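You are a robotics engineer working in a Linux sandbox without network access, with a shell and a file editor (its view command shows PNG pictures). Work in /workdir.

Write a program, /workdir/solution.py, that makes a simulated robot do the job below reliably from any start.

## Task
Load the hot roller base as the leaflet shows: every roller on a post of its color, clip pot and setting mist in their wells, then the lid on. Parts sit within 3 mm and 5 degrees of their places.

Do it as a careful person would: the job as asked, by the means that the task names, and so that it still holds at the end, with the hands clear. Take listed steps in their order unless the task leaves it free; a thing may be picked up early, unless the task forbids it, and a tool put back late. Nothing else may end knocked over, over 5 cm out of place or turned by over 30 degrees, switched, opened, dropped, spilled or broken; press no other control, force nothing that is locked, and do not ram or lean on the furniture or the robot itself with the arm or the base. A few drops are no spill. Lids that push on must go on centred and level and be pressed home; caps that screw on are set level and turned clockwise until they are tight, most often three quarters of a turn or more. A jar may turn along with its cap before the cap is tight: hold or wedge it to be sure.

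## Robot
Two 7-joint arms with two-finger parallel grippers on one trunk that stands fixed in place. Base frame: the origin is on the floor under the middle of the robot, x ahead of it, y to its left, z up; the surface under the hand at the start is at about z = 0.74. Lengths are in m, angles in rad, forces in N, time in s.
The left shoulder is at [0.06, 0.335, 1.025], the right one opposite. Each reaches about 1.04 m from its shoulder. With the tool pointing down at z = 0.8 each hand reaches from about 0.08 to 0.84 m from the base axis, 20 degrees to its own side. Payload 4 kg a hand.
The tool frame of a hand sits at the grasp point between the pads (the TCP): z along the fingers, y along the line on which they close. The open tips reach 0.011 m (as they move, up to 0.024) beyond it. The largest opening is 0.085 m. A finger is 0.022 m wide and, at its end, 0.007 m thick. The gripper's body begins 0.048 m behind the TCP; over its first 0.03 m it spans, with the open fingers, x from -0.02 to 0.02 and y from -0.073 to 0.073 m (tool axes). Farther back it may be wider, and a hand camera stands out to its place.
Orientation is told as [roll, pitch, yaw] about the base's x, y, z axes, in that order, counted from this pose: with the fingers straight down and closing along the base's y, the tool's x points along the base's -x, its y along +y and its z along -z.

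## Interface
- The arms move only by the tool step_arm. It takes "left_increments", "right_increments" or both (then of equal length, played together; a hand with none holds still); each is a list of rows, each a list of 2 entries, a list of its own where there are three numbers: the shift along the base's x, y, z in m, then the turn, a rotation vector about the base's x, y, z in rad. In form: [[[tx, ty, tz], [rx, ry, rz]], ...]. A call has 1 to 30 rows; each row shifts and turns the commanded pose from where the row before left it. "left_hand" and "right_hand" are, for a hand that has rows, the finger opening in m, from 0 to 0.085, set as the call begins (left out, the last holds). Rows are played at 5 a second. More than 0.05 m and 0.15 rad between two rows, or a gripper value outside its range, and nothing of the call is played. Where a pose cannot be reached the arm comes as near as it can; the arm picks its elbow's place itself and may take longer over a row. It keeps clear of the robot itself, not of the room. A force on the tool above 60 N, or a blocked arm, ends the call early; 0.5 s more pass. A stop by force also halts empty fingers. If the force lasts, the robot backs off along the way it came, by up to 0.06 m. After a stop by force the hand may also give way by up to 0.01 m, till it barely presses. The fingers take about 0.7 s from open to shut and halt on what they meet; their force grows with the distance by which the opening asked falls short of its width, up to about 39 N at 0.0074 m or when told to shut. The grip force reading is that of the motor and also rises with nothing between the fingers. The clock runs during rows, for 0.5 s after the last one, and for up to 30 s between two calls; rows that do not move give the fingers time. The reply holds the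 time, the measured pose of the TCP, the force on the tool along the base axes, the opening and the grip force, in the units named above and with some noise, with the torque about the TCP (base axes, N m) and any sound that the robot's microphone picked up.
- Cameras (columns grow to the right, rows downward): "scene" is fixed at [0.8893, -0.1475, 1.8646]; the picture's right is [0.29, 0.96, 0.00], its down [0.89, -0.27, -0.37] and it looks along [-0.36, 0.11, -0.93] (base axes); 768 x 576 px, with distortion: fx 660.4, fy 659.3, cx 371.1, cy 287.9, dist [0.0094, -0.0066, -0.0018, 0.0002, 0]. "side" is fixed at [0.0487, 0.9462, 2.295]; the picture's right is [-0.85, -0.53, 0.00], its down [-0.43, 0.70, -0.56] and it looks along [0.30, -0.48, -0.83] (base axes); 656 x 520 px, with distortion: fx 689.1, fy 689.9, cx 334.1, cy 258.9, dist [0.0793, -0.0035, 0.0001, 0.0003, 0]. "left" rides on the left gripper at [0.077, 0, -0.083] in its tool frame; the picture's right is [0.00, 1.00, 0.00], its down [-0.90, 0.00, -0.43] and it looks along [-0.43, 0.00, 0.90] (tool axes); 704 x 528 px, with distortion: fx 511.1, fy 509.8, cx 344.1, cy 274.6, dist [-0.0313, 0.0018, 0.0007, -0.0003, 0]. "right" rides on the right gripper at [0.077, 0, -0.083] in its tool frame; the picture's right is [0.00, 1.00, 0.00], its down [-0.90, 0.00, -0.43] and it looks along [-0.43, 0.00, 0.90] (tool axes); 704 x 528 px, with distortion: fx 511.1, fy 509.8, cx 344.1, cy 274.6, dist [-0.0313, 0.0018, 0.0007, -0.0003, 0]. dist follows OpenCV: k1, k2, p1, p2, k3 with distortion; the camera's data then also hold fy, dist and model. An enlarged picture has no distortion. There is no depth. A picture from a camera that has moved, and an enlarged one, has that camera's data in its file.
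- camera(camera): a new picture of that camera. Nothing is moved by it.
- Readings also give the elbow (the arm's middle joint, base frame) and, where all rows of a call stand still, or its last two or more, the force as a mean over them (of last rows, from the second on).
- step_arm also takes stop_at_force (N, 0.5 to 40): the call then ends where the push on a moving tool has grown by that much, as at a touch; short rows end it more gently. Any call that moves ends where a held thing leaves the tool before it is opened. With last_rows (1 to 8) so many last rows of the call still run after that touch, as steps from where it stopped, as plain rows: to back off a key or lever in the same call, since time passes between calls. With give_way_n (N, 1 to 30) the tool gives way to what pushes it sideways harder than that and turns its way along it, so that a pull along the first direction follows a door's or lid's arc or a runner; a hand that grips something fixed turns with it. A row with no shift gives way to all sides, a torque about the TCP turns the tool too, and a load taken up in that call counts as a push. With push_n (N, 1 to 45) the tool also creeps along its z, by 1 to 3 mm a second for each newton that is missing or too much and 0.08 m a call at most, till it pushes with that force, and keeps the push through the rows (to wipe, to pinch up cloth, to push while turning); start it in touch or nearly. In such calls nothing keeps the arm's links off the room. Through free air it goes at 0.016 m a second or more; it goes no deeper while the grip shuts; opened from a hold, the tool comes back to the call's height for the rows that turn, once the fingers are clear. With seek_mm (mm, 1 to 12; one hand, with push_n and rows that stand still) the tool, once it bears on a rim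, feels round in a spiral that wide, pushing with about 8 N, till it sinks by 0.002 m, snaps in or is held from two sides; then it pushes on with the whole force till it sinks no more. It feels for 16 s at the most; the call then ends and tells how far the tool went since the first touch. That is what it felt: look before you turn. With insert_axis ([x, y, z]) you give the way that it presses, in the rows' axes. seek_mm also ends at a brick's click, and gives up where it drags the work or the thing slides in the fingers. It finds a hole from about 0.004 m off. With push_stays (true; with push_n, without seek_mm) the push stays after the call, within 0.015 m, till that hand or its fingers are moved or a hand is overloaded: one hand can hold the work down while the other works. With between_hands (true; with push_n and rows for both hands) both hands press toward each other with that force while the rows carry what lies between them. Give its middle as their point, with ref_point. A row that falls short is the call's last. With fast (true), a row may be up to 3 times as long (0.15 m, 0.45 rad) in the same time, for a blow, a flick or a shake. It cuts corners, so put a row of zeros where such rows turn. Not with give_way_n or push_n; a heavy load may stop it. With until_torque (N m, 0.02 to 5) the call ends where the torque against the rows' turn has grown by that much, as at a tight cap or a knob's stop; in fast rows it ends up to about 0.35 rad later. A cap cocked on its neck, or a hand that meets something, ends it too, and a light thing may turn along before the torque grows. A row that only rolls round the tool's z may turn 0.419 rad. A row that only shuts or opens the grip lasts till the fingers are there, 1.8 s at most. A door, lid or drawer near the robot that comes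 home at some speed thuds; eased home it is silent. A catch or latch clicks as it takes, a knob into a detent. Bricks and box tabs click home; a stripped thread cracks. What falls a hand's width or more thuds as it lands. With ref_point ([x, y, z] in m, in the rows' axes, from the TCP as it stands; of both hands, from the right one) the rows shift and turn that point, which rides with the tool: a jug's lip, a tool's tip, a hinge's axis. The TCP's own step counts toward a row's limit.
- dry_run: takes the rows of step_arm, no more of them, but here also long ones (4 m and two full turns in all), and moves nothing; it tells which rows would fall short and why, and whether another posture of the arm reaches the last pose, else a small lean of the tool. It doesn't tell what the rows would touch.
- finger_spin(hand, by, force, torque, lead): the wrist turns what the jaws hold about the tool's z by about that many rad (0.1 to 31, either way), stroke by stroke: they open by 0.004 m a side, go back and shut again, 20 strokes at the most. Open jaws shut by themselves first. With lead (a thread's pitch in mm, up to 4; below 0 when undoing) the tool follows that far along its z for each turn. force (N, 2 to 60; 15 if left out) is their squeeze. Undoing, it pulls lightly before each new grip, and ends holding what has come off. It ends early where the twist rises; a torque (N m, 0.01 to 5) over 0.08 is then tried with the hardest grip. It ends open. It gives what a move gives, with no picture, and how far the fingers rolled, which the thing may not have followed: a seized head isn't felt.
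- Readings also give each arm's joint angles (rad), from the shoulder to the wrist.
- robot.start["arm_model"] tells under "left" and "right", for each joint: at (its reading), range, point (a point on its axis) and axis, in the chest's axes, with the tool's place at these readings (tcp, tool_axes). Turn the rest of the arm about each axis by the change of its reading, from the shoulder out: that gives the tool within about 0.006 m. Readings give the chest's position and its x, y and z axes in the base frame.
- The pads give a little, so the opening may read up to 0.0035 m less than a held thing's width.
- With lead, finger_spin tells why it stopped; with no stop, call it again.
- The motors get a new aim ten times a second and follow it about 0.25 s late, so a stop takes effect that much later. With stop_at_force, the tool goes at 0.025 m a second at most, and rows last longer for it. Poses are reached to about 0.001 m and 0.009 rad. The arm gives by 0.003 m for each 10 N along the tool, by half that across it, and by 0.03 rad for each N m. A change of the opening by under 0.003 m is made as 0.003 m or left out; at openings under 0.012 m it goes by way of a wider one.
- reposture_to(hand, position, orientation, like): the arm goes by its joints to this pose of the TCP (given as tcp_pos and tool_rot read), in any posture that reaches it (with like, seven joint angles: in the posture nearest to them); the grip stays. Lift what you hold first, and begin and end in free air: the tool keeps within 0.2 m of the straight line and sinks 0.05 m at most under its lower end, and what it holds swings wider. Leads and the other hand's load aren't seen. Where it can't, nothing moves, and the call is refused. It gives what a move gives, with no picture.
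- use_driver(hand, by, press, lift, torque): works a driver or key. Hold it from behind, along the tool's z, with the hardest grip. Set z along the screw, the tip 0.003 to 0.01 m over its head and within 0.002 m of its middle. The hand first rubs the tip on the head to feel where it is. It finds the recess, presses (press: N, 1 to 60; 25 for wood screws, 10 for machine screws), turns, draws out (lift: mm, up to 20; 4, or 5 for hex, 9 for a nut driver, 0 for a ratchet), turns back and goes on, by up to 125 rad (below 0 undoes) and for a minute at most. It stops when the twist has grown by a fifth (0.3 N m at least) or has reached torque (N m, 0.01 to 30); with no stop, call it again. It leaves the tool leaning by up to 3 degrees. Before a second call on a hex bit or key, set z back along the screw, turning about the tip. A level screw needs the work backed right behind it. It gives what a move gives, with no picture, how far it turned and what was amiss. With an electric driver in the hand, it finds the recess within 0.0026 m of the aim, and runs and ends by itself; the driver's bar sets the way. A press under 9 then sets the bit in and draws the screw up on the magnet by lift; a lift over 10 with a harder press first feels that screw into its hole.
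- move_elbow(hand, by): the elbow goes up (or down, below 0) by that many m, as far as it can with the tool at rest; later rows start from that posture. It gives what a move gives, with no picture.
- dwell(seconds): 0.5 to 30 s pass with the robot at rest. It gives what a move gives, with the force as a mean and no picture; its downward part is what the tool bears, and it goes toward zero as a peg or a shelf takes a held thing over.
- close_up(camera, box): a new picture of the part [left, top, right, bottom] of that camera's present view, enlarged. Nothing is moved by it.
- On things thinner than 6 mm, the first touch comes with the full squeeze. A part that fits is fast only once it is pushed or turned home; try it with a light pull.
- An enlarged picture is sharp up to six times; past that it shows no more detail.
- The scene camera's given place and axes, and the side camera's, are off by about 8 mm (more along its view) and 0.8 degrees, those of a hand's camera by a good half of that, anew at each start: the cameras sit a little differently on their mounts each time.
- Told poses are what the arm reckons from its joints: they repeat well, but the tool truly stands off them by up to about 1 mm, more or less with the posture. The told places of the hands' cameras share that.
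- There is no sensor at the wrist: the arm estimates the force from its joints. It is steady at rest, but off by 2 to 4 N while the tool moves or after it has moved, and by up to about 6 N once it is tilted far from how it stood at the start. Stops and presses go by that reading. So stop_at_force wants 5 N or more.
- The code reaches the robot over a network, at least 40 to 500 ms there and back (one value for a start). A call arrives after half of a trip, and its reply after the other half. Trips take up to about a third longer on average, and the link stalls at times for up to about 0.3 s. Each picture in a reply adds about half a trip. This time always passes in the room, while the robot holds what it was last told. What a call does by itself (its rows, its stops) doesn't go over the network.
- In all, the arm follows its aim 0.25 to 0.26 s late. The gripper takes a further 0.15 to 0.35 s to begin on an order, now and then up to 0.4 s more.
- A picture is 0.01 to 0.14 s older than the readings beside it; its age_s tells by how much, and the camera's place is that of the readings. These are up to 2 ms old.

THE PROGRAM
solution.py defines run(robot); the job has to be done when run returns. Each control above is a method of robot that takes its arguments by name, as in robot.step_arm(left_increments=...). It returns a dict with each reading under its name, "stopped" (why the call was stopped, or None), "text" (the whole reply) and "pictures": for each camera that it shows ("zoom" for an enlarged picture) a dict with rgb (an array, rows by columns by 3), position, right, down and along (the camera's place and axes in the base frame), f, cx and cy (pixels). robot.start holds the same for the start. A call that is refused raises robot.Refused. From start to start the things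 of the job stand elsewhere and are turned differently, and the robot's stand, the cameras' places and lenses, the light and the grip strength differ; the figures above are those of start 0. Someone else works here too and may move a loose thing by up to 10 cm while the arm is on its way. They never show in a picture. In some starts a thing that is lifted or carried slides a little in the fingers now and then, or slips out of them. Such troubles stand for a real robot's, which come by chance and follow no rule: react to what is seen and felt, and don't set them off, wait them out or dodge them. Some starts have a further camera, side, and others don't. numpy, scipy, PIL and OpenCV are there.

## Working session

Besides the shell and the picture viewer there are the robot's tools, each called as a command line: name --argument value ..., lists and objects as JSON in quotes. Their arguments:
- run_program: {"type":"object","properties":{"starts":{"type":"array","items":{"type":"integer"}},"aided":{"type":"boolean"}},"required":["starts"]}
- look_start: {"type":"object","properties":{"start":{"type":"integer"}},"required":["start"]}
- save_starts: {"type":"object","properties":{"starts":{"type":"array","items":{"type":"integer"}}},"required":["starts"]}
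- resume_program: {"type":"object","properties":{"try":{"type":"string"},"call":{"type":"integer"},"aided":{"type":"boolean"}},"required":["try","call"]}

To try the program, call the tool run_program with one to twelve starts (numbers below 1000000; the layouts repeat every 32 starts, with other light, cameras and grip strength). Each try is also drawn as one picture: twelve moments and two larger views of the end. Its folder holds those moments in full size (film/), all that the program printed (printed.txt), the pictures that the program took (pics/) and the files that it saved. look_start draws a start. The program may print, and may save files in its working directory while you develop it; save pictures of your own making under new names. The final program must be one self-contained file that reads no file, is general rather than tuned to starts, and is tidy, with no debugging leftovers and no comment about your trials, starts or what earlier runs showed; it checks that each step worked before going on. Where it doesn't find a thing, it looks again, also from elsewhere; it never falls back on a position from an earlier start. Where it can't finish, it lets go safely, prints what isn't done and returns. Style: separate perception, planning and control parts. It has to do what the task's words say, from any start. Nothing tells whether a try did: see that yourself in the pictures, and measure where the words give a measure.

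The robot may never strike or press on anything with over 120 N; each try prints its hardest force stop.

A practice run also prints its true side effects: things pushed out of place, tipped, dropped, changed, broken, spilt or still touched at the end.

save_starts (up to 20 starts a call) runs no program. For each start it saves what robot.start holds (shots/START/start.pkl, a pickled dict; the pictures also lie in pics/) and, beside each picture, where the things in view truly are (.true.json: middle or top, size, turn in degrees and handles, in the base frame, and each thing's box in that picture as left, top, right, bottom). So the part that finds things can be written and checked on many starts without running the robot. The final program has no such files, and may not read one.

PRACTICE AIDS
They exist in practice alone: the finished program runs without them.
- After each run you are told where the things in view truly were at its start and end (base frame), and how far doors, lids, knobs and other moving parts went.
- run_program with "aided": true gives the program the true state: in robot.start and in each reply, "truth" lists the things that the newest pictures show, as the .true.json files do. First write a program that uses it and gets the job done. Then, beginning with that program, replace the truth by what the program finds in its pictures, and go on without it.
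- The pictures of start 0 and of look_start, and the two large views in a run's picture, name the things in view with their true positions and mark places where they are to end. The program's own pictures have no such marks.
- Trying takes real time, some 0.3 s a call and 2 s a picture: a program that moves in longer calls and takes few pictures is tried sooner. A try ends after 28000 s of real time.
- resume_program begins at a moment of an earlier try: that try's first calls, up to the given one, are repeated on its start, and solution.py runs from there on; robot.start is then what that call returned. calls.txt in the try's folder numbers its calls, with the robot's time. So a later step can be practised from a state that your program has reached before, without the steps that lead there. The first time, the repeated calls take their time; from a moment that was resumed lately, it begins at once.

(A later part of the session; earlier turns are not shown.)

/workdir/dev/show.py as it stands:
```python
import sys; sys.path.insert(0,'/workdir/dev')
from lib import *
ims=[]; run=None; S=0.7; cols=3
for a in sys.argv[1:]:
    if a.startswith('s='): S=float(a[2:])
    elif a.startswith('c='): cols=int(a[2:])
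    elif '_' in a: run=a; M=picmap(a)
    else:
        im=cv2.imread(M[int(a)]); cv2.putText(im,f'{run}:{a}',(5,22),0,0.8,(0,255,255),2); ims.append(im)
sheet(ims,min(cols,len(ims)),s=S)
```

```bash
cd /workdir; awk '{n=substr($0,2,3)+0} n>=70' runs/010_start13/log.txt | grep -E "TRUTH|PRINT|choose|stopped|reach|track_held" | cut -c1-210; python3 dev/show.py 010_start13 41 64 72 010_start2 224 238 010_start14 237
```

```text
[ 72  128.0]     TRUTH large hot roller [0.631, 0.335, 0.775] yaw -103.0 tilt 0
[ 72  128.0]    choose slot 0 left large roller (745.9 226.0 803.7) angles (-24 32 0) clear 7.6
[ 81  140.2]     TRUTH large hot roller [0.747, 0.228, 0.902] yaw -90.0 tilt 0
[ 81  140.2]    track_held large roller (746.1 227.4 930.7) yaw -0.02 ax (0.0 0.1) hits 81/81 first 48/48 d (-0.0 -0.3 1.0)
[ 95  158.0]     TRUTH large hot roller [0.715, -0.184, 0.905] yaw -108.0 tilt 0
[ 97  160.1] PRINT the large roller: it will not stay put over its place; trying again
[103  171.9]    choose slot 0 left large roller (522.1 298.1 803.7) angles (-5 32 0) clear 6.7
[111  183.1]     TRUTH large hot roller [0.523, 0.299, 0.898] yaw 87.0 tilt 0
[111  183.1]    track_held large roller (521.7 298.5 927.5) yaw 0.10 ax (-0.0 0.1) hits 84/85 first 48/48 d (-2.8 -0.4 3.2)
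[116  189.8]     TRUTH large hot roller [0.571, -0.121, 1.053] yaw 49.0 tilt 7
[128  203.8] PRINT the large roller: it will not stay put over its place; trying again
[131  211.4] l e (-1.2 -0.9 3.9) 6 F (523.9 297.6 796.3) f (1.7 0.4 2.8) gap 0.0366 stopped in row 6 (left hand): the force on the tool changed by as much as was asked; the commanded pose now lies on the row's 
[134  215.5]    choose slot 0 left large roller (626.1 402.4 803.7) angles (-3 32 0) clear 7.4
[141  226.7] l e (0.4 0.8 0.1) 7  (624.3 402.8 923.3) f (-0.2 0.1 0.7) gap 0.0296 stopped in row 7 (left hand): the held thing left the tool; the commanded pose is now the measured one heard: thud stopped in ro
[141  226.7] PRINT the large roller: it slipped out of the fingers; trying again
[142  228.5]    choose slot 0 left large roller (629.7 332.9 803.7) angles (-60 32 -0) clear 7.6
[143  230.7] l e (-1.9 23.1 7.8) 9  (628.4 356.9 907.0) f (1.3 1.4 1.9) gap 0.0496  left hand out of reach, approached as far as the arm can: row 6 (row 6: joint 7 at its end (1 is at the shoulder); short by 0.
[143  230.7] PRINT the large roller: the left arm fell short of a pose; trying again
[143  230.7]    choose slot 0 left large roller (629.7 332.9 803.7) angles (-60 32 -0) clear 7.6
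[144  231.6] l e (-2.6 23.0 7.4) 4  (627.8 356.1 906.9) f (0.5 0.1 1.3) gap 0.0496  left hand out of reach, approached as far as the arm can: row 1 (row 1: joint 7 at its end (1 is at the shoulder); short by 0.
[144  231.6] PRINT the large roller: the left arm fell short of a pose; trying again
[144  231.6] PRINT Giving up: the large roller did not work out.
[145  234.3] PRINT Not done: 4 x large roller, 4 x medium roller, 4 x small roller, 1 x clip pot, 1 x setting mist, lid
```

View /workdir/dev/t.png

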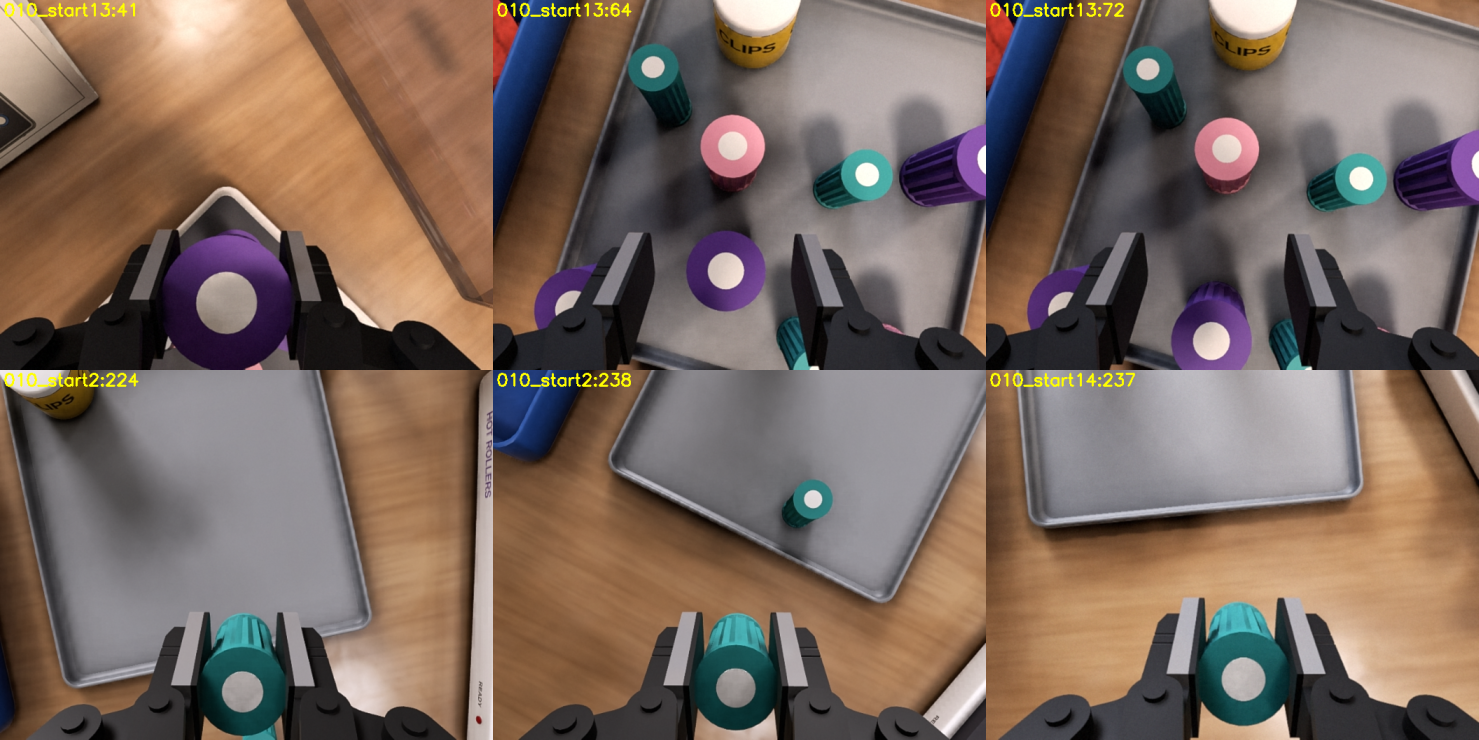

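```bash
cd /workdir && ls && wc -l src/* && cat build.sh && cat src/a_model.py
```

```text
build.sh
dev
pics
runs
shots
solution.py
src
start0
  250 src/a_model.py
  594 src/b_perception.py
  258 src/c_planning.py
  131 src/d_control.py
  382 src/e_job.py
 1615 total
#!/bin/bash
cd /workdir
if [ "$1" = dev ]; then cat src/[a-e]_*.py dev/devtail.py > solution.py; else cat src/[a-e]_*.py > solution.py; fi
python3 -c "import ast,sys; ast.parse(open('solution.py').read()); print(len(open('solution.py').readlines()),'lines')"
python3 -m pyflakes solution.py 2>/dev/null
"""Load a hot roller base as its leaflet shows.

The order is the leaflet's: large, medium and small rollers, clip pot, setting mist, lid.
The file has five parts: the model of the set and of the hand, perception, planning,
control, and the job that ties them together. Lengths are in m, angles in rad.
"""
from dataclasses import dataclass, field

import cv2
import numpy as np
from scipy.optimize import least_squares
from scipy.spatial.transform import Rotation

# ======================================================================================
# Model: geometry, the parts of the set, the hand
# ======================================================================================

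UP = np.array([0.0, 0.0, 1.0])
deg = np.radians


def unit(vector):
    return vector / np.maximum(np.linalg.norm(vector, axis=-1, keepdims=True), 1e-12)


def wrap(angle, middle=0.0, period=2 * np.pi):
    """The equivalent angle that lies nearest to middle."""
    return (angle - middle + period / 2) % period - period / 2 + middle


def turn(rotation_vector):
    return Rotation.from_rotvec(rotation_vector).as_matrix()


def spokes(count):
    """Level unit vectors, evenly spread round the z axis."""
    angle = np.arange(count) * 2 * np.pi / count
    return np.c_[np.cos(angle), np.sin(angle), np.zeros(count)]


class Pose:
    """A frame: its origin p and its axes, the columns of R."""

    def __init__(self, p, R=None):
        self.p = np.array(p, float)
        self.R = np.eye(3) if R is None else np.array(R, float)

    @classmethod
    def level(cls, p, yaw):
        return cls(p, turn(UP * yaw))

    def __matmul__(self, other):
        return Pose(self.apply(other.p), self.R @ other.R)

    def inverse(self):
        return Pose(-self.p @ self.R, self.R.T)

    def apply(self, points):
        return np.asarray(points, float) @ self.R.T + self.p

    def local(self, points):
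        return (np.asarray(points, float) - self.p) @ self.R

    def shifted(self, shift):
        return Pose(self.p + shift, self.R)

    def at_height(self, z):
        return Pose([self.p[0], self.p[1], z], self.R)

    def angle_to(self, other):
        return Rotation.from_matrix(self.R.T @ other.R).magnitude()

    @property
    def axis(self):
        return self.R[:, 2]

    @property
    def yaw(self):
        return np.arctan2(self.R[1, 0], self.R[0, 0])

    @property
    def lean(self):
        return np.arccos(np.clip(self.R[2, 2], -1, 1))


@dataclass(frozen=True, eq=False)
class Kind:
    """A round part. Its frame sits in the middle of its top, z pointing up its axis."""
    name: str
    colour: str
    radius: float
    height: float
    mark: float         # radius of the white dot or cap on top
    cap: float          # height of that cap; 0 for a printed dot
    grip: float         # how far under the top the hand takes it
    post: float         # radius of the post that it goes on; 0 for a well
    bands: tuple = ()   # (from, to, radius, colour) down the axis, unless it is a plain roller

    @property
    def sections(self):
        return self.bands or ((0.0, self.height, self.radius, self.colour),)


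LARGE = Kind("large roller", "purple", 0.0185, 0.062, 0.0085, 0.0, 0.008, 0.009)
MEDIUM = Kind("medium roller", "pink", 0.0155, 0.062, 0.0071, 0.0, 0.008, 0.007)
SMALL = Kind("small roller", "teal", 0.0125, 0.062, 0.00575, 0.0, 0.008, 0.005)
POT = Kind("clip pot", "yellow", 0.025, 0.048, 0.025, 0.008, 0.004, 0.0,
           ((0.0, 0.008, 0.025, "white"), (0.008, 0.048, 0.0245, "yellow")))
MIST = Kind("setting mist", "blue", 0.015, 0.072, 0.010, 0.017, 0.020, 0.0,
            ((0.0, 0.017, 0.010, "white"), (0.020, 0.030, 0.0145, "blue"),
             (0.030, 0.056, 0.015, "white"), (0.056, 0.071, 0.0145, "blue")))
KINDS = (LARGE, MEDIUM, SMALL, POT, MIST)

# The base's frame sits in the middle of its dark deck, x pointing toward the wells.
TABLE_GUESS = 0.74
TRAY_FLOOR = 0.004
DECK_HEIGHT = 0.046
DECK_STEP = 0.012
DECK_HALF = np.array([0.150, 0.085])
BASE_HALF = np.array([0.158, 0.093])
POST_HEIGHT = 0.048
RING_MARGIN = 0.003
WELL_MARGIN = 0.001

# The lid's frame sits in the middle of its handle's top, x along the handle.
LID_HEIGHT = 0.108
LID_HALF = np.array([0.1555, 0.0905])
LID_WALL = 0.0028
LID_SHOULDER = 0.030
HANDLE_HALF = np.array([0.0278, 0.0068])
HANDLE_HEIGHT = 0.0224
LID_ON_BASE = Pose([0, 0, LID_HEIGHT - DECK_STEP])


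@dataclass(frozen=True, eq=False)
class Slot:
    """A post or a well of the base."""
    kind: Kind
    x: float
    y: float

    @property
    def mouth(self):
        return np.array([self.x, self.y, 0.0])

    @property
    def entry(self):
        """Height over the deck at which a part's foot first meets the slot."""
        return POST_HEIGHT if self.kind.post else 0.0

    @property
    def seat(self):
        """Where the top of a seated part is."""
        return self.mouth + UP * (self.kind.height - (0.0 if self.kind.post else DECK_STEP))


SLOTS = tuple(Slot(kind, x, y) for kind, y in ((LARGE, 0.055), (MEDIUM, 0.0), (SMALL, -0.055))
              for x in (-0.112, -0.056, 0.0, 0.056)) + (Slot(POT, 0.1128, 0.0342), Slot(MIST, 0.1128, -0.0358))


@dataclass(eq=False)
class Thing:
    """A loose round part, with how far off the camera was that told its pose."""
    kind: Kind
    pose: Pose
    distance: float = 1.0

    @property
    def upright(self):
        return self.pose.lean < deg(12)

    @property
    def middle(self):
        return self.pose.apply(-UP * self.kind.height / 2)


@dataclass
class Scene:
    """What is known of the table."""
    base: Pose = None
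    lid: Pose = None
    filled: set = field(default_factory=set)
    things: list = field(default_factory=list)
    clutter: np.ndarray = field(default_factory=lambda: np.zeros((0, 4)))

    @property
    def table(self):
        return TABLE_GUESS if self.base is None else self.base.p[2] - DECK_HEIGHT

    def loose(self, kind):
        return [thing for thing in self.things if thing.kind is kind]

    def open_slots(self, kind):
        return [slot for slot in SLOTS if slot.kind is kind and slot not in self.filled]

    def on_base(self, point, margin=0.0):
        return np.all(np.abs(self.base.local(point)[:2]) < BASE_HALF + margin)

    def base_columns(self):
        """Posts and seated parts as rows of x, y, top, radius."""
        rows = []
        for slot in SLOTS:
            if slot in self.filled:
                rows.append([*self.base.apply(slot.seat), slot.kind.radius])
            elif slot.kind.post:
                rows.append([*self.base.apply(slot.mouth + UP * POST_HEIGHT), slot.kind.post])
        return np.array(rows)

    def loose_columns(self, without=None):
        """Loose parts as rows of x, y, top, radius; one that lies takes several rows."""
        rows = []
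        for thing in self.things:
            kind = thing.kind
            if thing is without:
                continue
            if thing.upright:
                rows.append([*thing.pose.p, kind.radius])
                continue
            for depth in np.linspace(0.003, kind.height - 0.003, 5):
                rows.append([*(thing.pose.apply(-UP * depth) + UP * kind.radius), kind.radius])
        return np.array(rows).reshape(-1, 4)


FULL_OPENING = 0.085
CAMERA_IN_TOOL = Pose([0.077, 0.0, -0.083], Rotation.from_euler("YZ", deg([-25.5, 90])).as_matrix())
FINGERS_DOWN = np.diag([1.0, -1.0, -1.0])


def tool_axes(heading, tilt, roll=0.0):
    """Tool axes with the camera toward heading and the fingers leaning that way by tilt."""
    return Rotation.from_euler("ZXY", [heading, roll, -tilt]).as_matrix() @ FINGERS_DOWN


def tool_angles(axes):
    heading, roll, pitch = Rotation.from_matrix(axes @ FINGERS_DOWN).as_euler("ZXY")
    return np.array([heading, -pitch, roll])


def finger_reach(opening):
    """How far the finger tips stand beyond the grasp point."""
    return np.interp(opening, [0, 0.025, 0.04, 0.06, 0.085], [0.024, 0.023, 0.0215, 0.018, 0.011])


def finger_slabs(opening):
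    """One finger as slabs: (half width in x, inner y, outer y, z) from its tip back."""
    y, z = opening / 2, finger_reach(opening)
    return np.array([[0.011, y, y + 0.007, z], [0.011, y, y + 0.008, z - 0.006],
                     [0.012, y, y + 0.0135, z - 0.008], [0.0135, y, y + 0.016, z - 0.030],
                     [0.0135, y, y + 0.028, z - 0.040], [0.019, y, y + 0.033, z - 0.050],
                     [0.020, 0.01, 0.058 + 0.35 * y, -0.070]])
```

```bash
cd /workdir && cat src/b_perception.py
```

```text
# ======================================================================================
# Perception
# ======================================================================================

# colour: (middle hue, half width in degrees, least and most saturation)
HUES = {"purple": (275, 27, 0.22, 1.0), "pink": (342, 24, 0.05, 0.70), "teal": (177, 27, 0.22, 1.0),
        "blue": (224, 20, 0.38, 1.0), "yellow": (47, 12, 0.62, 1.0), "red": (4, 10, 0.70, 1.0)}
# colour: weights of red, green and blue in a measure that falls at the colour's edge
CONTRASTS = {"purple": (0, -1, 1), "pink": (0.5, -1, 0.5), "teal": (-1, 1, 0), "blue": (-1, 0, 1),
             "yellow": (0, 1, -1), "dark": (-0.6, -0.4, 0), "tint": (-1.4, -1, 0)}


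def has_colour(rgb, colour):
    """Which of these colour values count as the named colour."""
    if colour == "tint":
        return np.ones(rgb.shape[:-1], bool)
    hsv = cv2.cvtColor(np.ascontiguousarray(rgb, np.float32).reshape(-1, 1, 3), cv2.COLOR_RGB2HSV)
    hue, saturation, value = np.moveaxis(hsv.reshape(rgb.shape), -1, 0)
    if colour == "white":
        return (saturation * value < 0.2 * value + 4) & (value > 14)
    if colour == "dark":
        return (saturation * value < 26) & (value < 190)
    middle, spread, least, most = HUES[colour]
    return ((np.abs(wrap(hue - middle, 0, 360)) < spread) & (saturation >= least)
            & (saturation <= most) & (saturation * value > 9))


def contrast(rgb, colour):
    return rgb.min(-1) if colour == "white" else rgb @ np.float32(CONTRASTS[colour])


def white_balance(pictures):
    """Gains that make the greyish parts of these pictures grey."""
    pixels = np.concatenate([cv2.blur(picture["rgb"], (5, 5))[::4, ::4].reshape(-1, 3) for picture in pictures])
    pixels = pixels[(pixels.max(1) < 248) & (pixels.max(1) > 45)].astype(np.float32)
    gains = np.ones(3, np.float32)
    for limit in (0.22, 0.14, 0.10):
        balanced = pixels * gains
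        grey = pixels[np.ptp(balanced, axis=1) < limit * balanced.max(1)]
        if len(grey) > 200:
            gains = (grey.mean() / grey.mean(0)).astype(np.float32)
    return gains


class Lens:
    """Where a picture was taken from, corrected by the camera's mount, and how it projects."""

    def __init__(self, picture, mount):
        told = Rotation.from_matrix(np.array([picture[name] for name in ("right", "down", "along")]).T)
        self.pose = Pose(picture["position"], told.as_matrix()) @ Pose(mount[:3], turn(mount[3:]))
        self.focal = np.array([picture["f"], picture.get("fy", picture["f"])])
        self.centre = np.array([picture["cx"], picture["cy"]])
        self.distortion = np.array(picture.get("dist", np.zeros(5)), float)

    def project(self, points):
        local = self.pose.local(points)
        flat = np.clip(local[..., :2] / np.maximum(local[..., 2:], 0.004), -2.5, 2.5)
        x, y = flat[..., 0], flat[..., 1]
        k1, k2, p1, p2, k3 = self.distortion
        r2 = np.minimum(x * x + y * y, 1.2)
        gain = 1 + r2 * (k1 + r2 * (k2 + r2 * k3))
        bent = np.stack([x * gain + 2 * p1 * x * y + p2 * (r2 + 2 * x * x),
                         y * gain + 2 * p2 * x * y + p1 * (r2 + 2 * y * y)], -1)
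        return bent * self.focal + self.centre

    def rays(self, pixels):
        flat = (np.asarray(pixels, float).reshape(-1, 1, 2) - self.centre) / self.focal
        flat = cv2.undistortPoints(flat, np.eye(3), self.distortion).reshape(-1, 2)
        return unit(np.c_[flat, np.ones(len(flat))] @ self.pose.R.T)

    def slide_to(self, points, z):
        """The points at height z that lie on the same lines of sight."""
        way = np.asarray(points) - self.pose.p
        return self.pose.p + way * (z - self.pose.p[2]) / np.minimum(way[..., 2:], -1e-3)

    def scale(self, points):
        """Pixels to the metre at these points."""
        return self.focal[0] / np.maximum(self.pose.local(points)[..., 2], 0.02)


class View(Lens):
    """A picture of a hand camera, with the part of it that the hand does not hide."""

    def __init__(self, picture, mount, gains, opening):
        super().__init__(picture, mount)
        self.picture = picture
        self.tool = Lens(picture, np.zeros(6)).pose @ CAMERA_IN_TOOL.inverse()
        raw = cv2.GaussianBlur(picture["rgb"].astype(np.float32), (0, 0), 0.8)
        clipped = np.clip((raw.min(-1, keepdims=True) - 215) / 35, 0, 1)
        self.rgb = raw * (gains + (1 - gains) * clipped)
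        self.free = np.zeros(raw.shape[:2], np.uint8)
        self.free[2:-2, 2:-2] = 1
        slabs = finger_slabs(opening)
        for side in (1, -1):
            for pair in zip(slabs, slabs[1:]):
                self.fill(self.free, self.tool.apply([[sign * x, side * y, z] for x, inner, outer, z in pair
                                                      for sign in (1, -1) for y in (inner, outer)]), 0)
        self._masks = {}

    def fill(self, image, points, value):
        """Paint the outline of a convex body."""
        hull = cv2.convexHull(self.project(points).astype(np.float32))
        cv2.fillConvexPoly(image, np.round(hull * 8).astype(np.int32), value, shift=3)

    def hide(self, points):
        """Leave a convex body, such as a held part, out of what is looked at."""
        self.fill(self.free, points, 0)

    def mask(self, colour):
        if colour not in self._masks:
            self._masks[colour] = has_colour(self.rgb, colour)
        return self._masks[colour]

    def sample(self, pixels):
        """Colours at these pixels, and whether the pixels are in free view."""
        grid = np.asarray(pixels, np.float32)
        grid = grid if grid.ndim == 3 else grid[None]
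        rgb = cv2.remap(self.rgb, grid, None, cv2.INTER_LINEAR)
        free = cv2.remap(self.free, grid, None, cv2.INTER_NEAREST) > 0
        return rgb.reshape(*np.shape(pixels)[:-1], 3), free.reshape(np.shape(pixels)[:-1])

    def shows(self, points):
        return self.sample(self.project(np.reshape(points, (-1, 3))))[1]

    def from_above(self, z, step):
        """The picture laid onto a level plane: points, their colours, and which are in view."""
        rows, columns = self.free.shape
        corners = self.rays([[0, 0], [columns, 0], [0, rows], [columns, rows]])
        reach = np.clip(self.slide_to(self.pose.p + corners, z) - self.pose.p, -0.45, 0.45) + self.pose.p
        x, y = np.meshgrid(*(np.arange(reach[:, i].min(), reach[:, i].max() + 8 * step, step) for i in (0, 1)))
        points = np.stack([x, y, np.full_like(x, z)], -1)
        return (points, *self.sample(self.project(points)))


# ---- fitting outlines to edges --------------------------------------------------------

@dataclass
class Edge:
    """Points on a body's outline, in its frame, with the colour that lies inside."""
    points: np.ndarray
    outward: np.ndarray
    colour: str
    along: np.ndarray = None

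    def __post_init__(self):
        if self.along is None:
            self.along = np.cross(UP, self.outward)

    def only(self, keep):
        return Edge(self.points[keep], self.outward[keep], self.colour, self.along[keep])

    def faces(self, eye):
        return np.sum((eye - self.points) * self.outward, 1) > 0

    def wall(self, eye, height):
        """The outline of a wall that reaches down from here: its foot where it faces the eye."""
        return Edge(self.points - np.outer(self.faces(eye), UP * height), self.outward, self.colour)


def circle(centre, radius, colour, count=48):
    return Edge(centre + radius * spokes(count), spokes(count), colour)


def rectangle(half, z, colour, corner, spacing):
    points, outward = [], []
    for across, along in ((0, 1), (1, 0)):
        length = half[along] - corner
        for side in (1, -1):
            for offset in np.linspace(-length, length, max(4, int(2 * length / spacing))):
                points.append(np.eye(3)[across] * side * half[across] + np.eye(3)[along] * offset + UP * z)
                outward.append(np.eye(3)[across] * side)
    return Edge(np.array(points), np.array(outward), colour)


def behind_columns(eye, points, columns):
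    """Which points are hidden from the eye by upright columns (x, y, top, radius)."""
    if columns is None or len(columns) == 0:
        return np.zeros(len(points), bool)
    way = (eye - points)[:, None, :]
    to_column = columns[None, :, :2] - points[:, None, :2]
    rise = (columns[None, :, 2] - points[:, None, 2]) / np.maximum(way[..., 2], 1e-3)
    nearest = np.sum(to_column * way[..., :2], -1) / np.maximum(np.sum(way[..., :2] ** 2, -1), 1e-9)
    share = np.clip(nearest, 0, np.maximum(rise, 0))
    distance = np.linalg.norm(to_column - share[..., None] * way[..., :2], axis=-1)
    return np.any((distance < columns[:, 3] + 0.0005) & (rise > 0.004), 1)


def find_edge(view, pose, edge, reach):
    """Look across an outline for its edge.

    Returns, for the points in free view: the points, the outline's normals in the picture,
    the pixels of the edge, and whether an edge was found there.
    """
    world = pose.apply(edge.points)
    pixels = view.project(world)
    along = unit(view.project(world + 1e-4 * edge.along @ pose.R.T) - pixels)
    normals = np.c_[along[:, 1], -along[:, 0]]
    outward = view.project(world + 1e-4 * edge.outward @ pose.R.T) - pixels
    normals *= np.where(np.sum(normals * outward, 1) < 0, -1, 1)[:, None]
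    margin = 3
    span = max(2, int(np.ceil(reach * np.median(view.scale(world))))) + margin
    offsets = np.arange(-span, span + 1)
    rgb, free = view.sample(pixels[:, None] + offsets[:, None] * normals[:, None])
    level = contrast(rgb, edge.colour)
    fall = -cv2.sepFilter2D(level, -1, np.float32([-1, -2, 0, 2, 1]) / 8, np.float32([1]))
    inner = np.arange(margin, len(offsets) - margin)
    valid = (has_colour(rgb[:, inner - margin], edge.colour) & free[:, inner - margin] & free[:, inner + margin]
             & (level[:, inner - margin] - level[:, inner + margin] > np.minimum(7, 2 + 0.12 * rgb.max(-1)[:, inner - margin]))
             & (fall[:, inner] >= fall[:, inner - 1]) & (fall[:, inner] > fall[:, inner + 1]))
    merit = np.where(valid, fall[:, inner] / (1 + 0.5 * (offsets[inner] / span) ** 2), 0)
    best, row = inner[merit.argmax(1)], np.arange(len(world))
    before, peak, after = (fall[row, best + i] for i in (-1, 0, 1))
    shift = offsets[best] + np.clip(0.5 * (before - after) / np.minimum(before - 2 * peak + after, -1e-6), -1, 1)
    seen = free[:, span - margin] & free[:, span + margin]
    return edge.points[seen], normals[seen], (pixels + shift[:, None] * normals)[seen], (merit.max(1) > 0)[seen]


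@dataclass
class Fit:
    pose: Pose
    hits: np.ndarray    # for each part of the outline, the points that lie on an edge
    seen: np.ndarray    # and the points that are in view
    spread: np.ndarray  # how uncertain the three shifts and three turns are

    def support(self, parts=slice(None)):
        return np.sum(self.hits[parts]) / max(np.sum(self.seen[parts]), 12)


def fit_outline(views, outline, guess, freedom, reaches, axes=np.eye(3), columns=None):
    """Move a body until its outline lies on the edges in the views.

    outline(eye) lists its edges as seen from a point in its frame. freedom tells how far it
    may be from the guess: three shifts along the given axes and three turns about them.
    """
    freedom = np.asarray(freedom, float)
    state, information = np.zeros(6), np.eye(6)

    def pose_at(x):
        step = x * freedom
        return Pose(guess.p + axes @ step[:3], turn(axes @ step[3:]) @ guess.R)

    def errors(x):
        pose = pose_at(x)
        return np.concatenate([np.zeros(0)] + [np.sum((view.project(pose.apply(points)) - pixels) * normals, 1)
                                               for view, _, points, normals, pixels in found])

    for reach in reaches:
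        pose, found, seen = pose_at(state), [], 0
        for view in views:
            edges = outline(pose.local(view.pose.p))
            counts = np.zeros(len(edges))
            for index, edge in enumerate(edges):
                edge = edge.only(~behind_columns(view.pose.p, pose.apply(edge.points), columns))
                if len(edge.points):
                    points, normals, pixels, good = find_edge(view, pose, edge, reach)
                    counts[index] = len(good)
                    found.append((view, index, points[good], normals[good], pixels[good]))
            seen = seen + counts
        coarse = max(0.8, 0.5 * reach * views[0].scale(pose.p))
        for tolerance in np.geomspace(coarse, max(0.6, coarse / 4), 4):
            error = errors(state)
            slopes = np.array([errors(state + 1e-3 * axis) - error for axis in np.eye(6)]).T * 1e3
            weight = 1 / (1 + (error / tolerance) ** 2) / tolerance ** 2
            information = slopes.T @ (slopes * weight[:, None]) + np.eye(6)
            state = state - np.linalg.solve(information, slopes.T @ (weight * error) + state)
    parts = np.concatenate([np.zeros(0, int)] + [np.full(len(item[2]), item[1]) for item in found])
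    hits = np.bincount(parts[np.abs(errors(state)) < 1.3], minlength=len(seen))
    return Fit(pose_at(state), hits, seen, np.sqrt(np.diag(np.linalg.inv(information))) * freedom)


FIXED = 1e-6


# ---- the base -------------------------------------------------------------------------

def base_outline(filled):
    deck = rectangle(DECK_HALF, 0.0, "dark", 0.012, 0.004)

    def outline(eye):
        edges = [deck.wall(eye, DECK_STEP)]
        for slot in SLOTS:
            if slot in filled:
                continue
            if slot.kind.post:
                edges.append(circle(slot.mouth, slot.kind.radius + RING_MARGIN, slot.kind.colour, 32))
            else:
                rim = circle(slot.mouth, slot.kind.radius + WELL_MARGIN, "white")
                edges.append(rim.only(rim.faces(eye)))
        return edges
    return outline


def track_base(view, scene, guess, shift, free_tilt=False):
    """Fit the base near a guess that may be off by about shift."""
    tilt = 0.02 if free_tilt else FIXED
    freedom = [shift, shift, shift if free_tilt else FIXED, tilt, tilt, shift / 0.15]
    reaches = [r for r in (0.012, 0.007, 0.004) if r < 2.1 * shift] + [0.0025, 0.0012]
    columns = np.vstack([Scene(guess, filled=scene.filled).base_columns(), scene.loose_columns()])
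    return fit_outline([view], base_outline(scene.filled), guess, freedom, reaches, columns=columns)


def find_base(view, scene, free_tilt=False):
    """Search a whole view for the pattern of coloured rings on the dark deck."""
    step = 0.004
    points, rgb, free = view.from_above(scene.table + DECK_HEIGHT, step / 2)
    points = points[::2, ::2]

    def share(colour, size):
        blurred = cv2.blur((has_colour(rgb, colour) & free).astype(np.float32), (size, size))
        return np.ascontiguousarray(blurred[::2, ::2])

    shares = {kind.colour: share(kind.colour, 15) for kind in (LARGE, MEDIUM, SMALL)}
    shares["dark"] = 0.3 * share("dark", 5)
    probes = [(slot.mouth, slot.kind.colour) for slot in SLOTS if slot.kind.post]
    probes += [(np.array([x, y, 0]), "dark") for x in (-0.14, 0.085, 0.14) for y in (-0.072, 0.0, 0.072)]
    padded = {colour: np.pad(image, 45) for colour, image in shares.items()}
    rows, columns = points.shape[:2]
    guesses = []
    for yaw in np.arange(0, 2 * np.pi, deg(3)):
        score, rotation = 0, turn(UP * yaw)
        for place, colour in probes:
            dx, dy = np.round((rotation @ place)[:2] / step).astype(int) + 45
            score = score + padded[colour][dy:dy + rows, dx:dx + columns]
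        best = np.unravel_index(score.argmax(), score.shape)
        guesses.append((score[best], Pose.level(points[best], yaw)))
    score, guess = max(guesses, key=lambda item: item[0])
    if score < 2.5:
        return None
    fits = [track_base(view, scene, guess @ Pose([x, 0, 0]), 0.006, free_tilt) for x in (0, -0.056, 0.056)]
    best = max(fits, key=lambda fit: fit.hits.sum() * fit.support())
    best = track_base(view, scene, best.pose, 0.003, free_tilt)
    return best if best.support() > 0.55 and best.support(0) > 0.35 and best.hits.sum() > 60 else None


def solve_mount(views, bases):
    """The camera's true mount and the base's pose, from the base as each view shows it.

    Returns the mount as a shift and a turn in the camera's axes, the base, and the worst
    view's remaining error in pixels.
    """
    marks = np.array([slot.mouth for slot in SLOTS])
    sightings = []
    for view, base in zip(views, bases):
        points = base.apply(marks)
        shown = view.shows(points)
        sightings.append((view.picture, marks[shown], view.project(points[shown])))

    def errors(x):
        base = Pose.level(x[6:9], x[9])
        return [(Lens(picture, x[:6]).project(base.apply(points)) - pixels).ravel()
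                for picture, points, pixels in sightings]

    def residuals(x):
        return np.concatenate([0.5 * error for error in errors(x)] + [x[:3] / 0.006, x[3:6] / 0.01])

    x = least_squares(residuals, np.r_[np.zeros(6), bases[0].p, bases[0].yaw], x_scale=1e-3).x
    return x[:6], Pose.level(x[6:9], x[9]), max(np.sqrt(np.mean(error ** 2)) for error in errors(x))


# ---- rollers, pot and mist ------------------------------------------------------------

def part_hull(kind, pose, margin=0.0):
    return pose.apply(np.vstack([(kind.radius + margin) * spokes(16) + UP * z
                                 for z in (margin, -kind.height - margin)]))


def top_outline(kind, mark):
    """The white dot or cap, and the far side of a roller's top."""
    def outline(eye):
        if kind.cap:
            return [circle(-UP * 0.0005, mark, "white", 64).wall(eye, kind.cap - 0.0005)]
        edges = [circle(np.zeros(3), mark, "white")]
        if mark < kind.radius:
            rim = circle(np.zeros(3), kind.radius, kind.colour)
            edges.append(rim.only(~rim.faces(eye)))
        return edges
    return outline


def whole_outline(kind):
    """The top, the sides and the foot of a part that is seen from above its top."""
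    def outline(eye):
        start, end, radius, colour = kind.sections[-1]
        foot = circle(-UP * end, radius, colour, 96)
        edges = top_outline(kind, kind.mark)(eye) + [foot.only(foot.faces(eye))]
        for start, end, radius, colour in kind.bands[1:-1]:
            band = circle(-UP * end, radius, colour, 96)
            edges.append(band.only(band.faces(eye)))
        return edges
    return outline


def paint(view, kind, pose):
    """Where each colour of a part would be in the picture."""
    image = np.zeros(view.free.shape, np.uint8)
    eye = pose.local(view.pose.p)
    colours = ["white", kind.colour]
    for start, end, radius, colour in sorted(kind.sections, key=lambda s: -abs(eye[2] + (s[0] + s[1]) / 2)):
        ring = radius * spokes(24)
        view.fill(image, pose.apply(np.vstack([ring - UP * start, ring - UP * end])), 1 + colours.index(colour))
    if eye[2] > 0 and not kind.cap:
        view.fill(image, pose.apply(kind.mark * spokes(24)), 1)
    return {colour: image == 1 + index for index, colour in enumerate(colours)}


def colour_match(view, kind, pose):
    """The share of a part's own colour that is where it should be; None if little of it shows."""
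    area = cv2.erode((paint(view, kind, pose)[kind.colour] & (view.free > 0)).astype(np.uint8), np.ones((3, 3)))
    least = (0.5 * kind.radius * view.scale(pose.p)) ** 2
    return view.mask(kind.colour)[area > 0].mean() if area.sum() > least else None


def track_top(view, kind, top, shift):
    """Fit the top of an upright part near a guess, at the guess's height; None if it isn't there."""
    freedom = [shift, shift, FIXED, FIXED, FIXED, FIXED]
    reaches = [min(2 * shift, 0.8 * kind.mark), 0.002, 0.001]
    # Glare can bleach a pink top until it is white from rim to rim.
    for mark in (kind.mark, kind.radius) if kind is MEDIUM else (kind.mark,):
        fit = fit_outline([view], top_outline(kind, mark), Pose(top), freedom, reaches)
        if fit.support(0) > 0.6 and fit.hits[0] > 24:
            match = colour_match(view, kind, fit.pose)
            if (kind is POT) if match is None else match > (0.3 if mark > kind.mark else 0.5):
                return fit.pose.p
    return None


def find_standing(view, level):
    """All upright parts in a view that stand at about this level, as (kind, top)."""
    step, plane = 0.001, level + LARGE.height
    points, rgb, free = view.from_above(plane, step)
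    whiteness = rgb.min(-1)
    found = []
    for kind, mark in [(kind, kind.mark) for kind in KINDS] + [(MEDIUM, MEDIUM.radius)]:
        radius = mark / step * (view.pose.p[2] - plane) / max(view.pose.p[2] - level - kind.height, 0.02)
        half = int(radius + 7)
        distance = np.hypot(*np.mgrid[-half:half + 1, -half:half + 1])
        inside = (distance < radius - 1) & (distance > 0.5 * radius - 1)
        outside = (distance > radius + 1) & (distance < radius + 5)
        response = cv2.filter2D(whiteness, -1, np.float32(inside / inside.sum() - outside / outside.sum()))
        white = cv2.filter2D(np.float32(has_colour(rgb, "white") & free), -1, np.float32(inside / inside.sum()))
        near = cv2.blur(np.float32(has_colour(rgb, kind.colour) & free), (4 * half, 4 * half))
        peaks = ((response == cv2.dilate(response, np.ones((half, half)))) & (white > 0.6)
                 & (response > (30 if mark > 0.009 else 6)) & ((near > 0.01) | (kind is POT)))
        for index in np.argsort(-(np.minimum(response, 40) * (near + 0.02))[peaks])[:12]:
            guess = view.slide_to(points[peaks][index], level + kind.height)
            if any(np.linalg.norm((guess - top)[:2]) < 0.015 for _, top in found):
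                continue
            top = track_top(view, kind, guess, 0.003)
            if top is not None:
                found.append((kind, top))
    return found


def note_things(scene, view):
    """Bring the scene's loose parts in line with a view. Returns those that it shows."""
    columns = scene.base_columns()
    shown = []
    for kind, top in find_standing(view, scene.table + TRAY_FLOOR / 2):
        if scene.on_base(top, 0.5 * kind.radius) or behind_columns(view.pose.p, top[None], columns)[0]:
            continue
        seen = Thing(kind, Pose(top), np.linalg.norm(top - view.pose.p))
        known = [thing for thing in scene.loose(kind) if np.linalg.norm(thing.pose.p - top) < kind.radius]
        if not known:
            scene.things.append(seen)
        elif seen.distance < known[0].distance + 0.02 or np.linalg.norm(known[0].pose.p - top) > 0.005:
            known[0].pose, known[0].distance = seen.pose, seen.distance
        shown.append(known[0] if known else seen)
    for thing in [thing for thing in scene.things if thing not in shown]:
        kind, top = thing.kind, thing.pose.p
        if not view.shows(top + 0.7 * kind.radius * spokes(8)).all():
            continue
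        top = track_top(view, kind, top, 0.003)
        if top is not None:
            thing.pose = Pose(top)
            shown.append(thing)
        elif (colour_match(view, kind, thing.pose) or 0) < 0.35:
            scene.things.remove(thing)
    return shown


def slot_is_filled(view, base, slot):
    """Whether a part sits in the slot; None if the view doesn't tell."""
    kind, seat = slot.kind, base.apply(slot.seat)
    if not view.shows(seat + 0.7 * kind.mark * spokes(8)).all():
        return None
    top = track_top(view, kind, seat, 0.002)
    match = colour_match(view, kind, Pose(seat if top is None else top))
    if top is not None and np.linalg.norm(top - seat) < 0.003 and (match is None or match > 0.7 or kind.cap):
        return True
    return False if match is not None and match < 0.4 else None


def track_held(view, kind, expected):
    """Fit a part between the fingers; it may have slid along the pads or swung between them."""
    freedom = [0.004, 0.001, 0.004, deg(0.4), deg(5), FIXED]
    axes = view.tool.R
    outline = whole_outline(kind)

    def attempt(guess, reaches):
        return fit_outline([view], outline, guess, freedom, reaches, axes)

    best = attempt(expected, [0.002, 0.001, 0.0006])
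    if best.support(0) < 0.8 or best.support() < 0.7:
        for slide in (0.0, 0.007, 0.014):
            for swing in deg([0, -8, 8, -18, 18]):
                rotation = turn(axes[:, 1] * swing)
                top = view.tool.p + rotation @ (expected.p - view.tool.p - expected.axis * slide)
                fit = attempt(Pose(top, rotation @ expected.R), [0.005, 0.003, 0.0015, 0.0006])
                best = max(best, fit, key=lambda item: item.hits.sum())
    return best


def has_slid(view, kind, expected):
    """Whether a held part's top has left the place between the fingers where it was."""
    fit = fit_outline([view], top_outline(kind, kind.mark), expected, [0.002] * 3 + [FIXED] * 3,
                      [0.002, 0.001, 0.0006])
    shift = view.project(fit.pose.p) - view.project(expected.p)
    return fit.support(0) < 0.5 or np.linalg.norm(shift) > 2.5 or abs((fit.pose.p - expected.p)[2]) > 0.002


def find_clutter(view, level):
    """Bins and cloths near the work as rows of x, y, top, radius."""
    points, rgb, free = view.from_above(level + 0.045, 0.003)
    rows = []
    for colours, height in ((("blue",), 0.05), (("red", "yellow"), 0.09)):
        mask = np.any([has_colour(rgb, colour) for colour in colours], 0) & free
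        _, labels, stats, _ = cv2.connectedComponentsWithStats(cv2.morphologyEx(
            mask.astype(np.uint8), cv2.MORPH_OPEN, np.ones((3, 3))))
        wide = np.flatnonzero(stats[1:, 2:4].max(1) * 0.003 > 0.1) + 1
        for x, y, _ in points[::3, ::3][np.isin(labels, wide)[::3, ::3]]:
            rows.append([x, y, level + height, 0.006])
    return np.array(rows).reshape(-1, 4)


# ---- the lid --------------------------------------------------------------------------

def lid_hull(pose):
    return pose.apply([[x * LID_HALF[0], y * LID_HALF[1], z] for x in (1, -1) for y in (1, -1)
                       for z in (-HANDLE_HEIGHT, -LID_HEIGHT)])


def handle_hull(pose, margin=0.0):
    half = HANDLE_HALF + margin
    return pose.apply([[x * half[0], y * half[1], z] for x in (1, -1) for y in (1, -1)
                       for z in (margin, -HANDLE_HEIGHT)])


def lid_outline(eye):
    """The handle, the lid's outer outline, and the foot of the walls seen through its top."""
    handle = rectangle(HANDLE_HALF, -0.0035, "purple", 0.003, 0.001)
    top = rectangle(LID_HALF, -LID_SHOULDER, "tint", 0.02, 0.005)
    foot = rectangle(LID_HALF - LID_WALL, -LID_HEIGHT, "tint", 0.02, 0.005)
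    foot = Edge(foot.points, -foot.outward, "tint")
    return [handle.wall(eye, HANDLE_HEIGHT - 0.0035), top.wall(eye, LID_HEIGHT - LID_SHOULDER),
            foot.only(np.sum((eye - foot.points) * foot.outward, 1) > 0.015)]


def track_lid(views, guess, shift, free_tilt=False):
    """Fit the lid near a guess that may be off by about shift."""
    tilt = 0.03 if free_tilt else FIXED
    freedom = [shift, shift, max(shift, 0.004) if free_tilt else 0.0005, tilt, tilt, shift / 0.06]
    reaches = [r for r in (0.010, 0.005) if r < 2.1 * shift] + [0.003, 0.0015]
    return fit_outline(views, lid_outline, guess, freedom, reaches)


def track_held_lid(view, expected):
    """Fit the lid as it hangs between the fingers."""
    freedom = [0.003, 0.003, 0.003, deg(2), deg(2), deg(1)]
    fits = [fit_outline([view], lid_outline, expected, freedom, reaches)
            for reaches in ([0.003, 0.002, 0.001], [0.012, 0.007, 0.004, 0.002, 0.001])]
    return max(fits, key=lambda fit: fit.hits.sum())


def find_lid(view, height, free_tilt=False):
    """Search a whole view for the lid, with its handle's top at about this height."""
    step = 0.001
    points, rgb, free = view.from_above(height, step)
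    mask = cv2.morphologyEx(np.uint8(has_colour(rgb, "purple") & free), cv2.MORPH_OPEN, np.ones((7, 7)))
    # A handle is too narrow to hold the disc that fits into a purple roller or its ring.
    wide = cv2.morphologyEx(mask, cv2.MORPH_OPEN, cv2.getStructuringElement(cv2.MORPH_ELLIPSE, (33, 33)))
    fits = []
    for contour in cv2.findContours(mask - wide, cv2.RETR_EXTERNAL, cv2.CHAIN_APPROX_NONE)[0]:
        centre, size, angle = cv2.minAreaRect(contour)
        if not (0.045 < max(size) * step < 0.085 and 0.009 < min(size) * step < 0.033):
            continue
        middle = points[0, 0] + step * np.array([*centre, 0])
        guess = Pose.level(middle, deg(angle) + (np.pi / 2 if size[1] > size[0] else 0))
        handle = fit_outline([view], lambda eye: lid_outline(eye)[:1], guess,
                             [0.005, 0.005, FIXED, FIXED, FIXED, 0.1], [0.007, 0.004, 0.002])
        fits.append(track_lid([view], handle.pose, 0.003, free_tilt))
    fits = [fit for fit in fits if fit.support(0) > 0.3 and fit.support(slice(1, None)) > 0.4]
    return max(fits, key=lambda fit: fit.hits.sum(), default=None)
```

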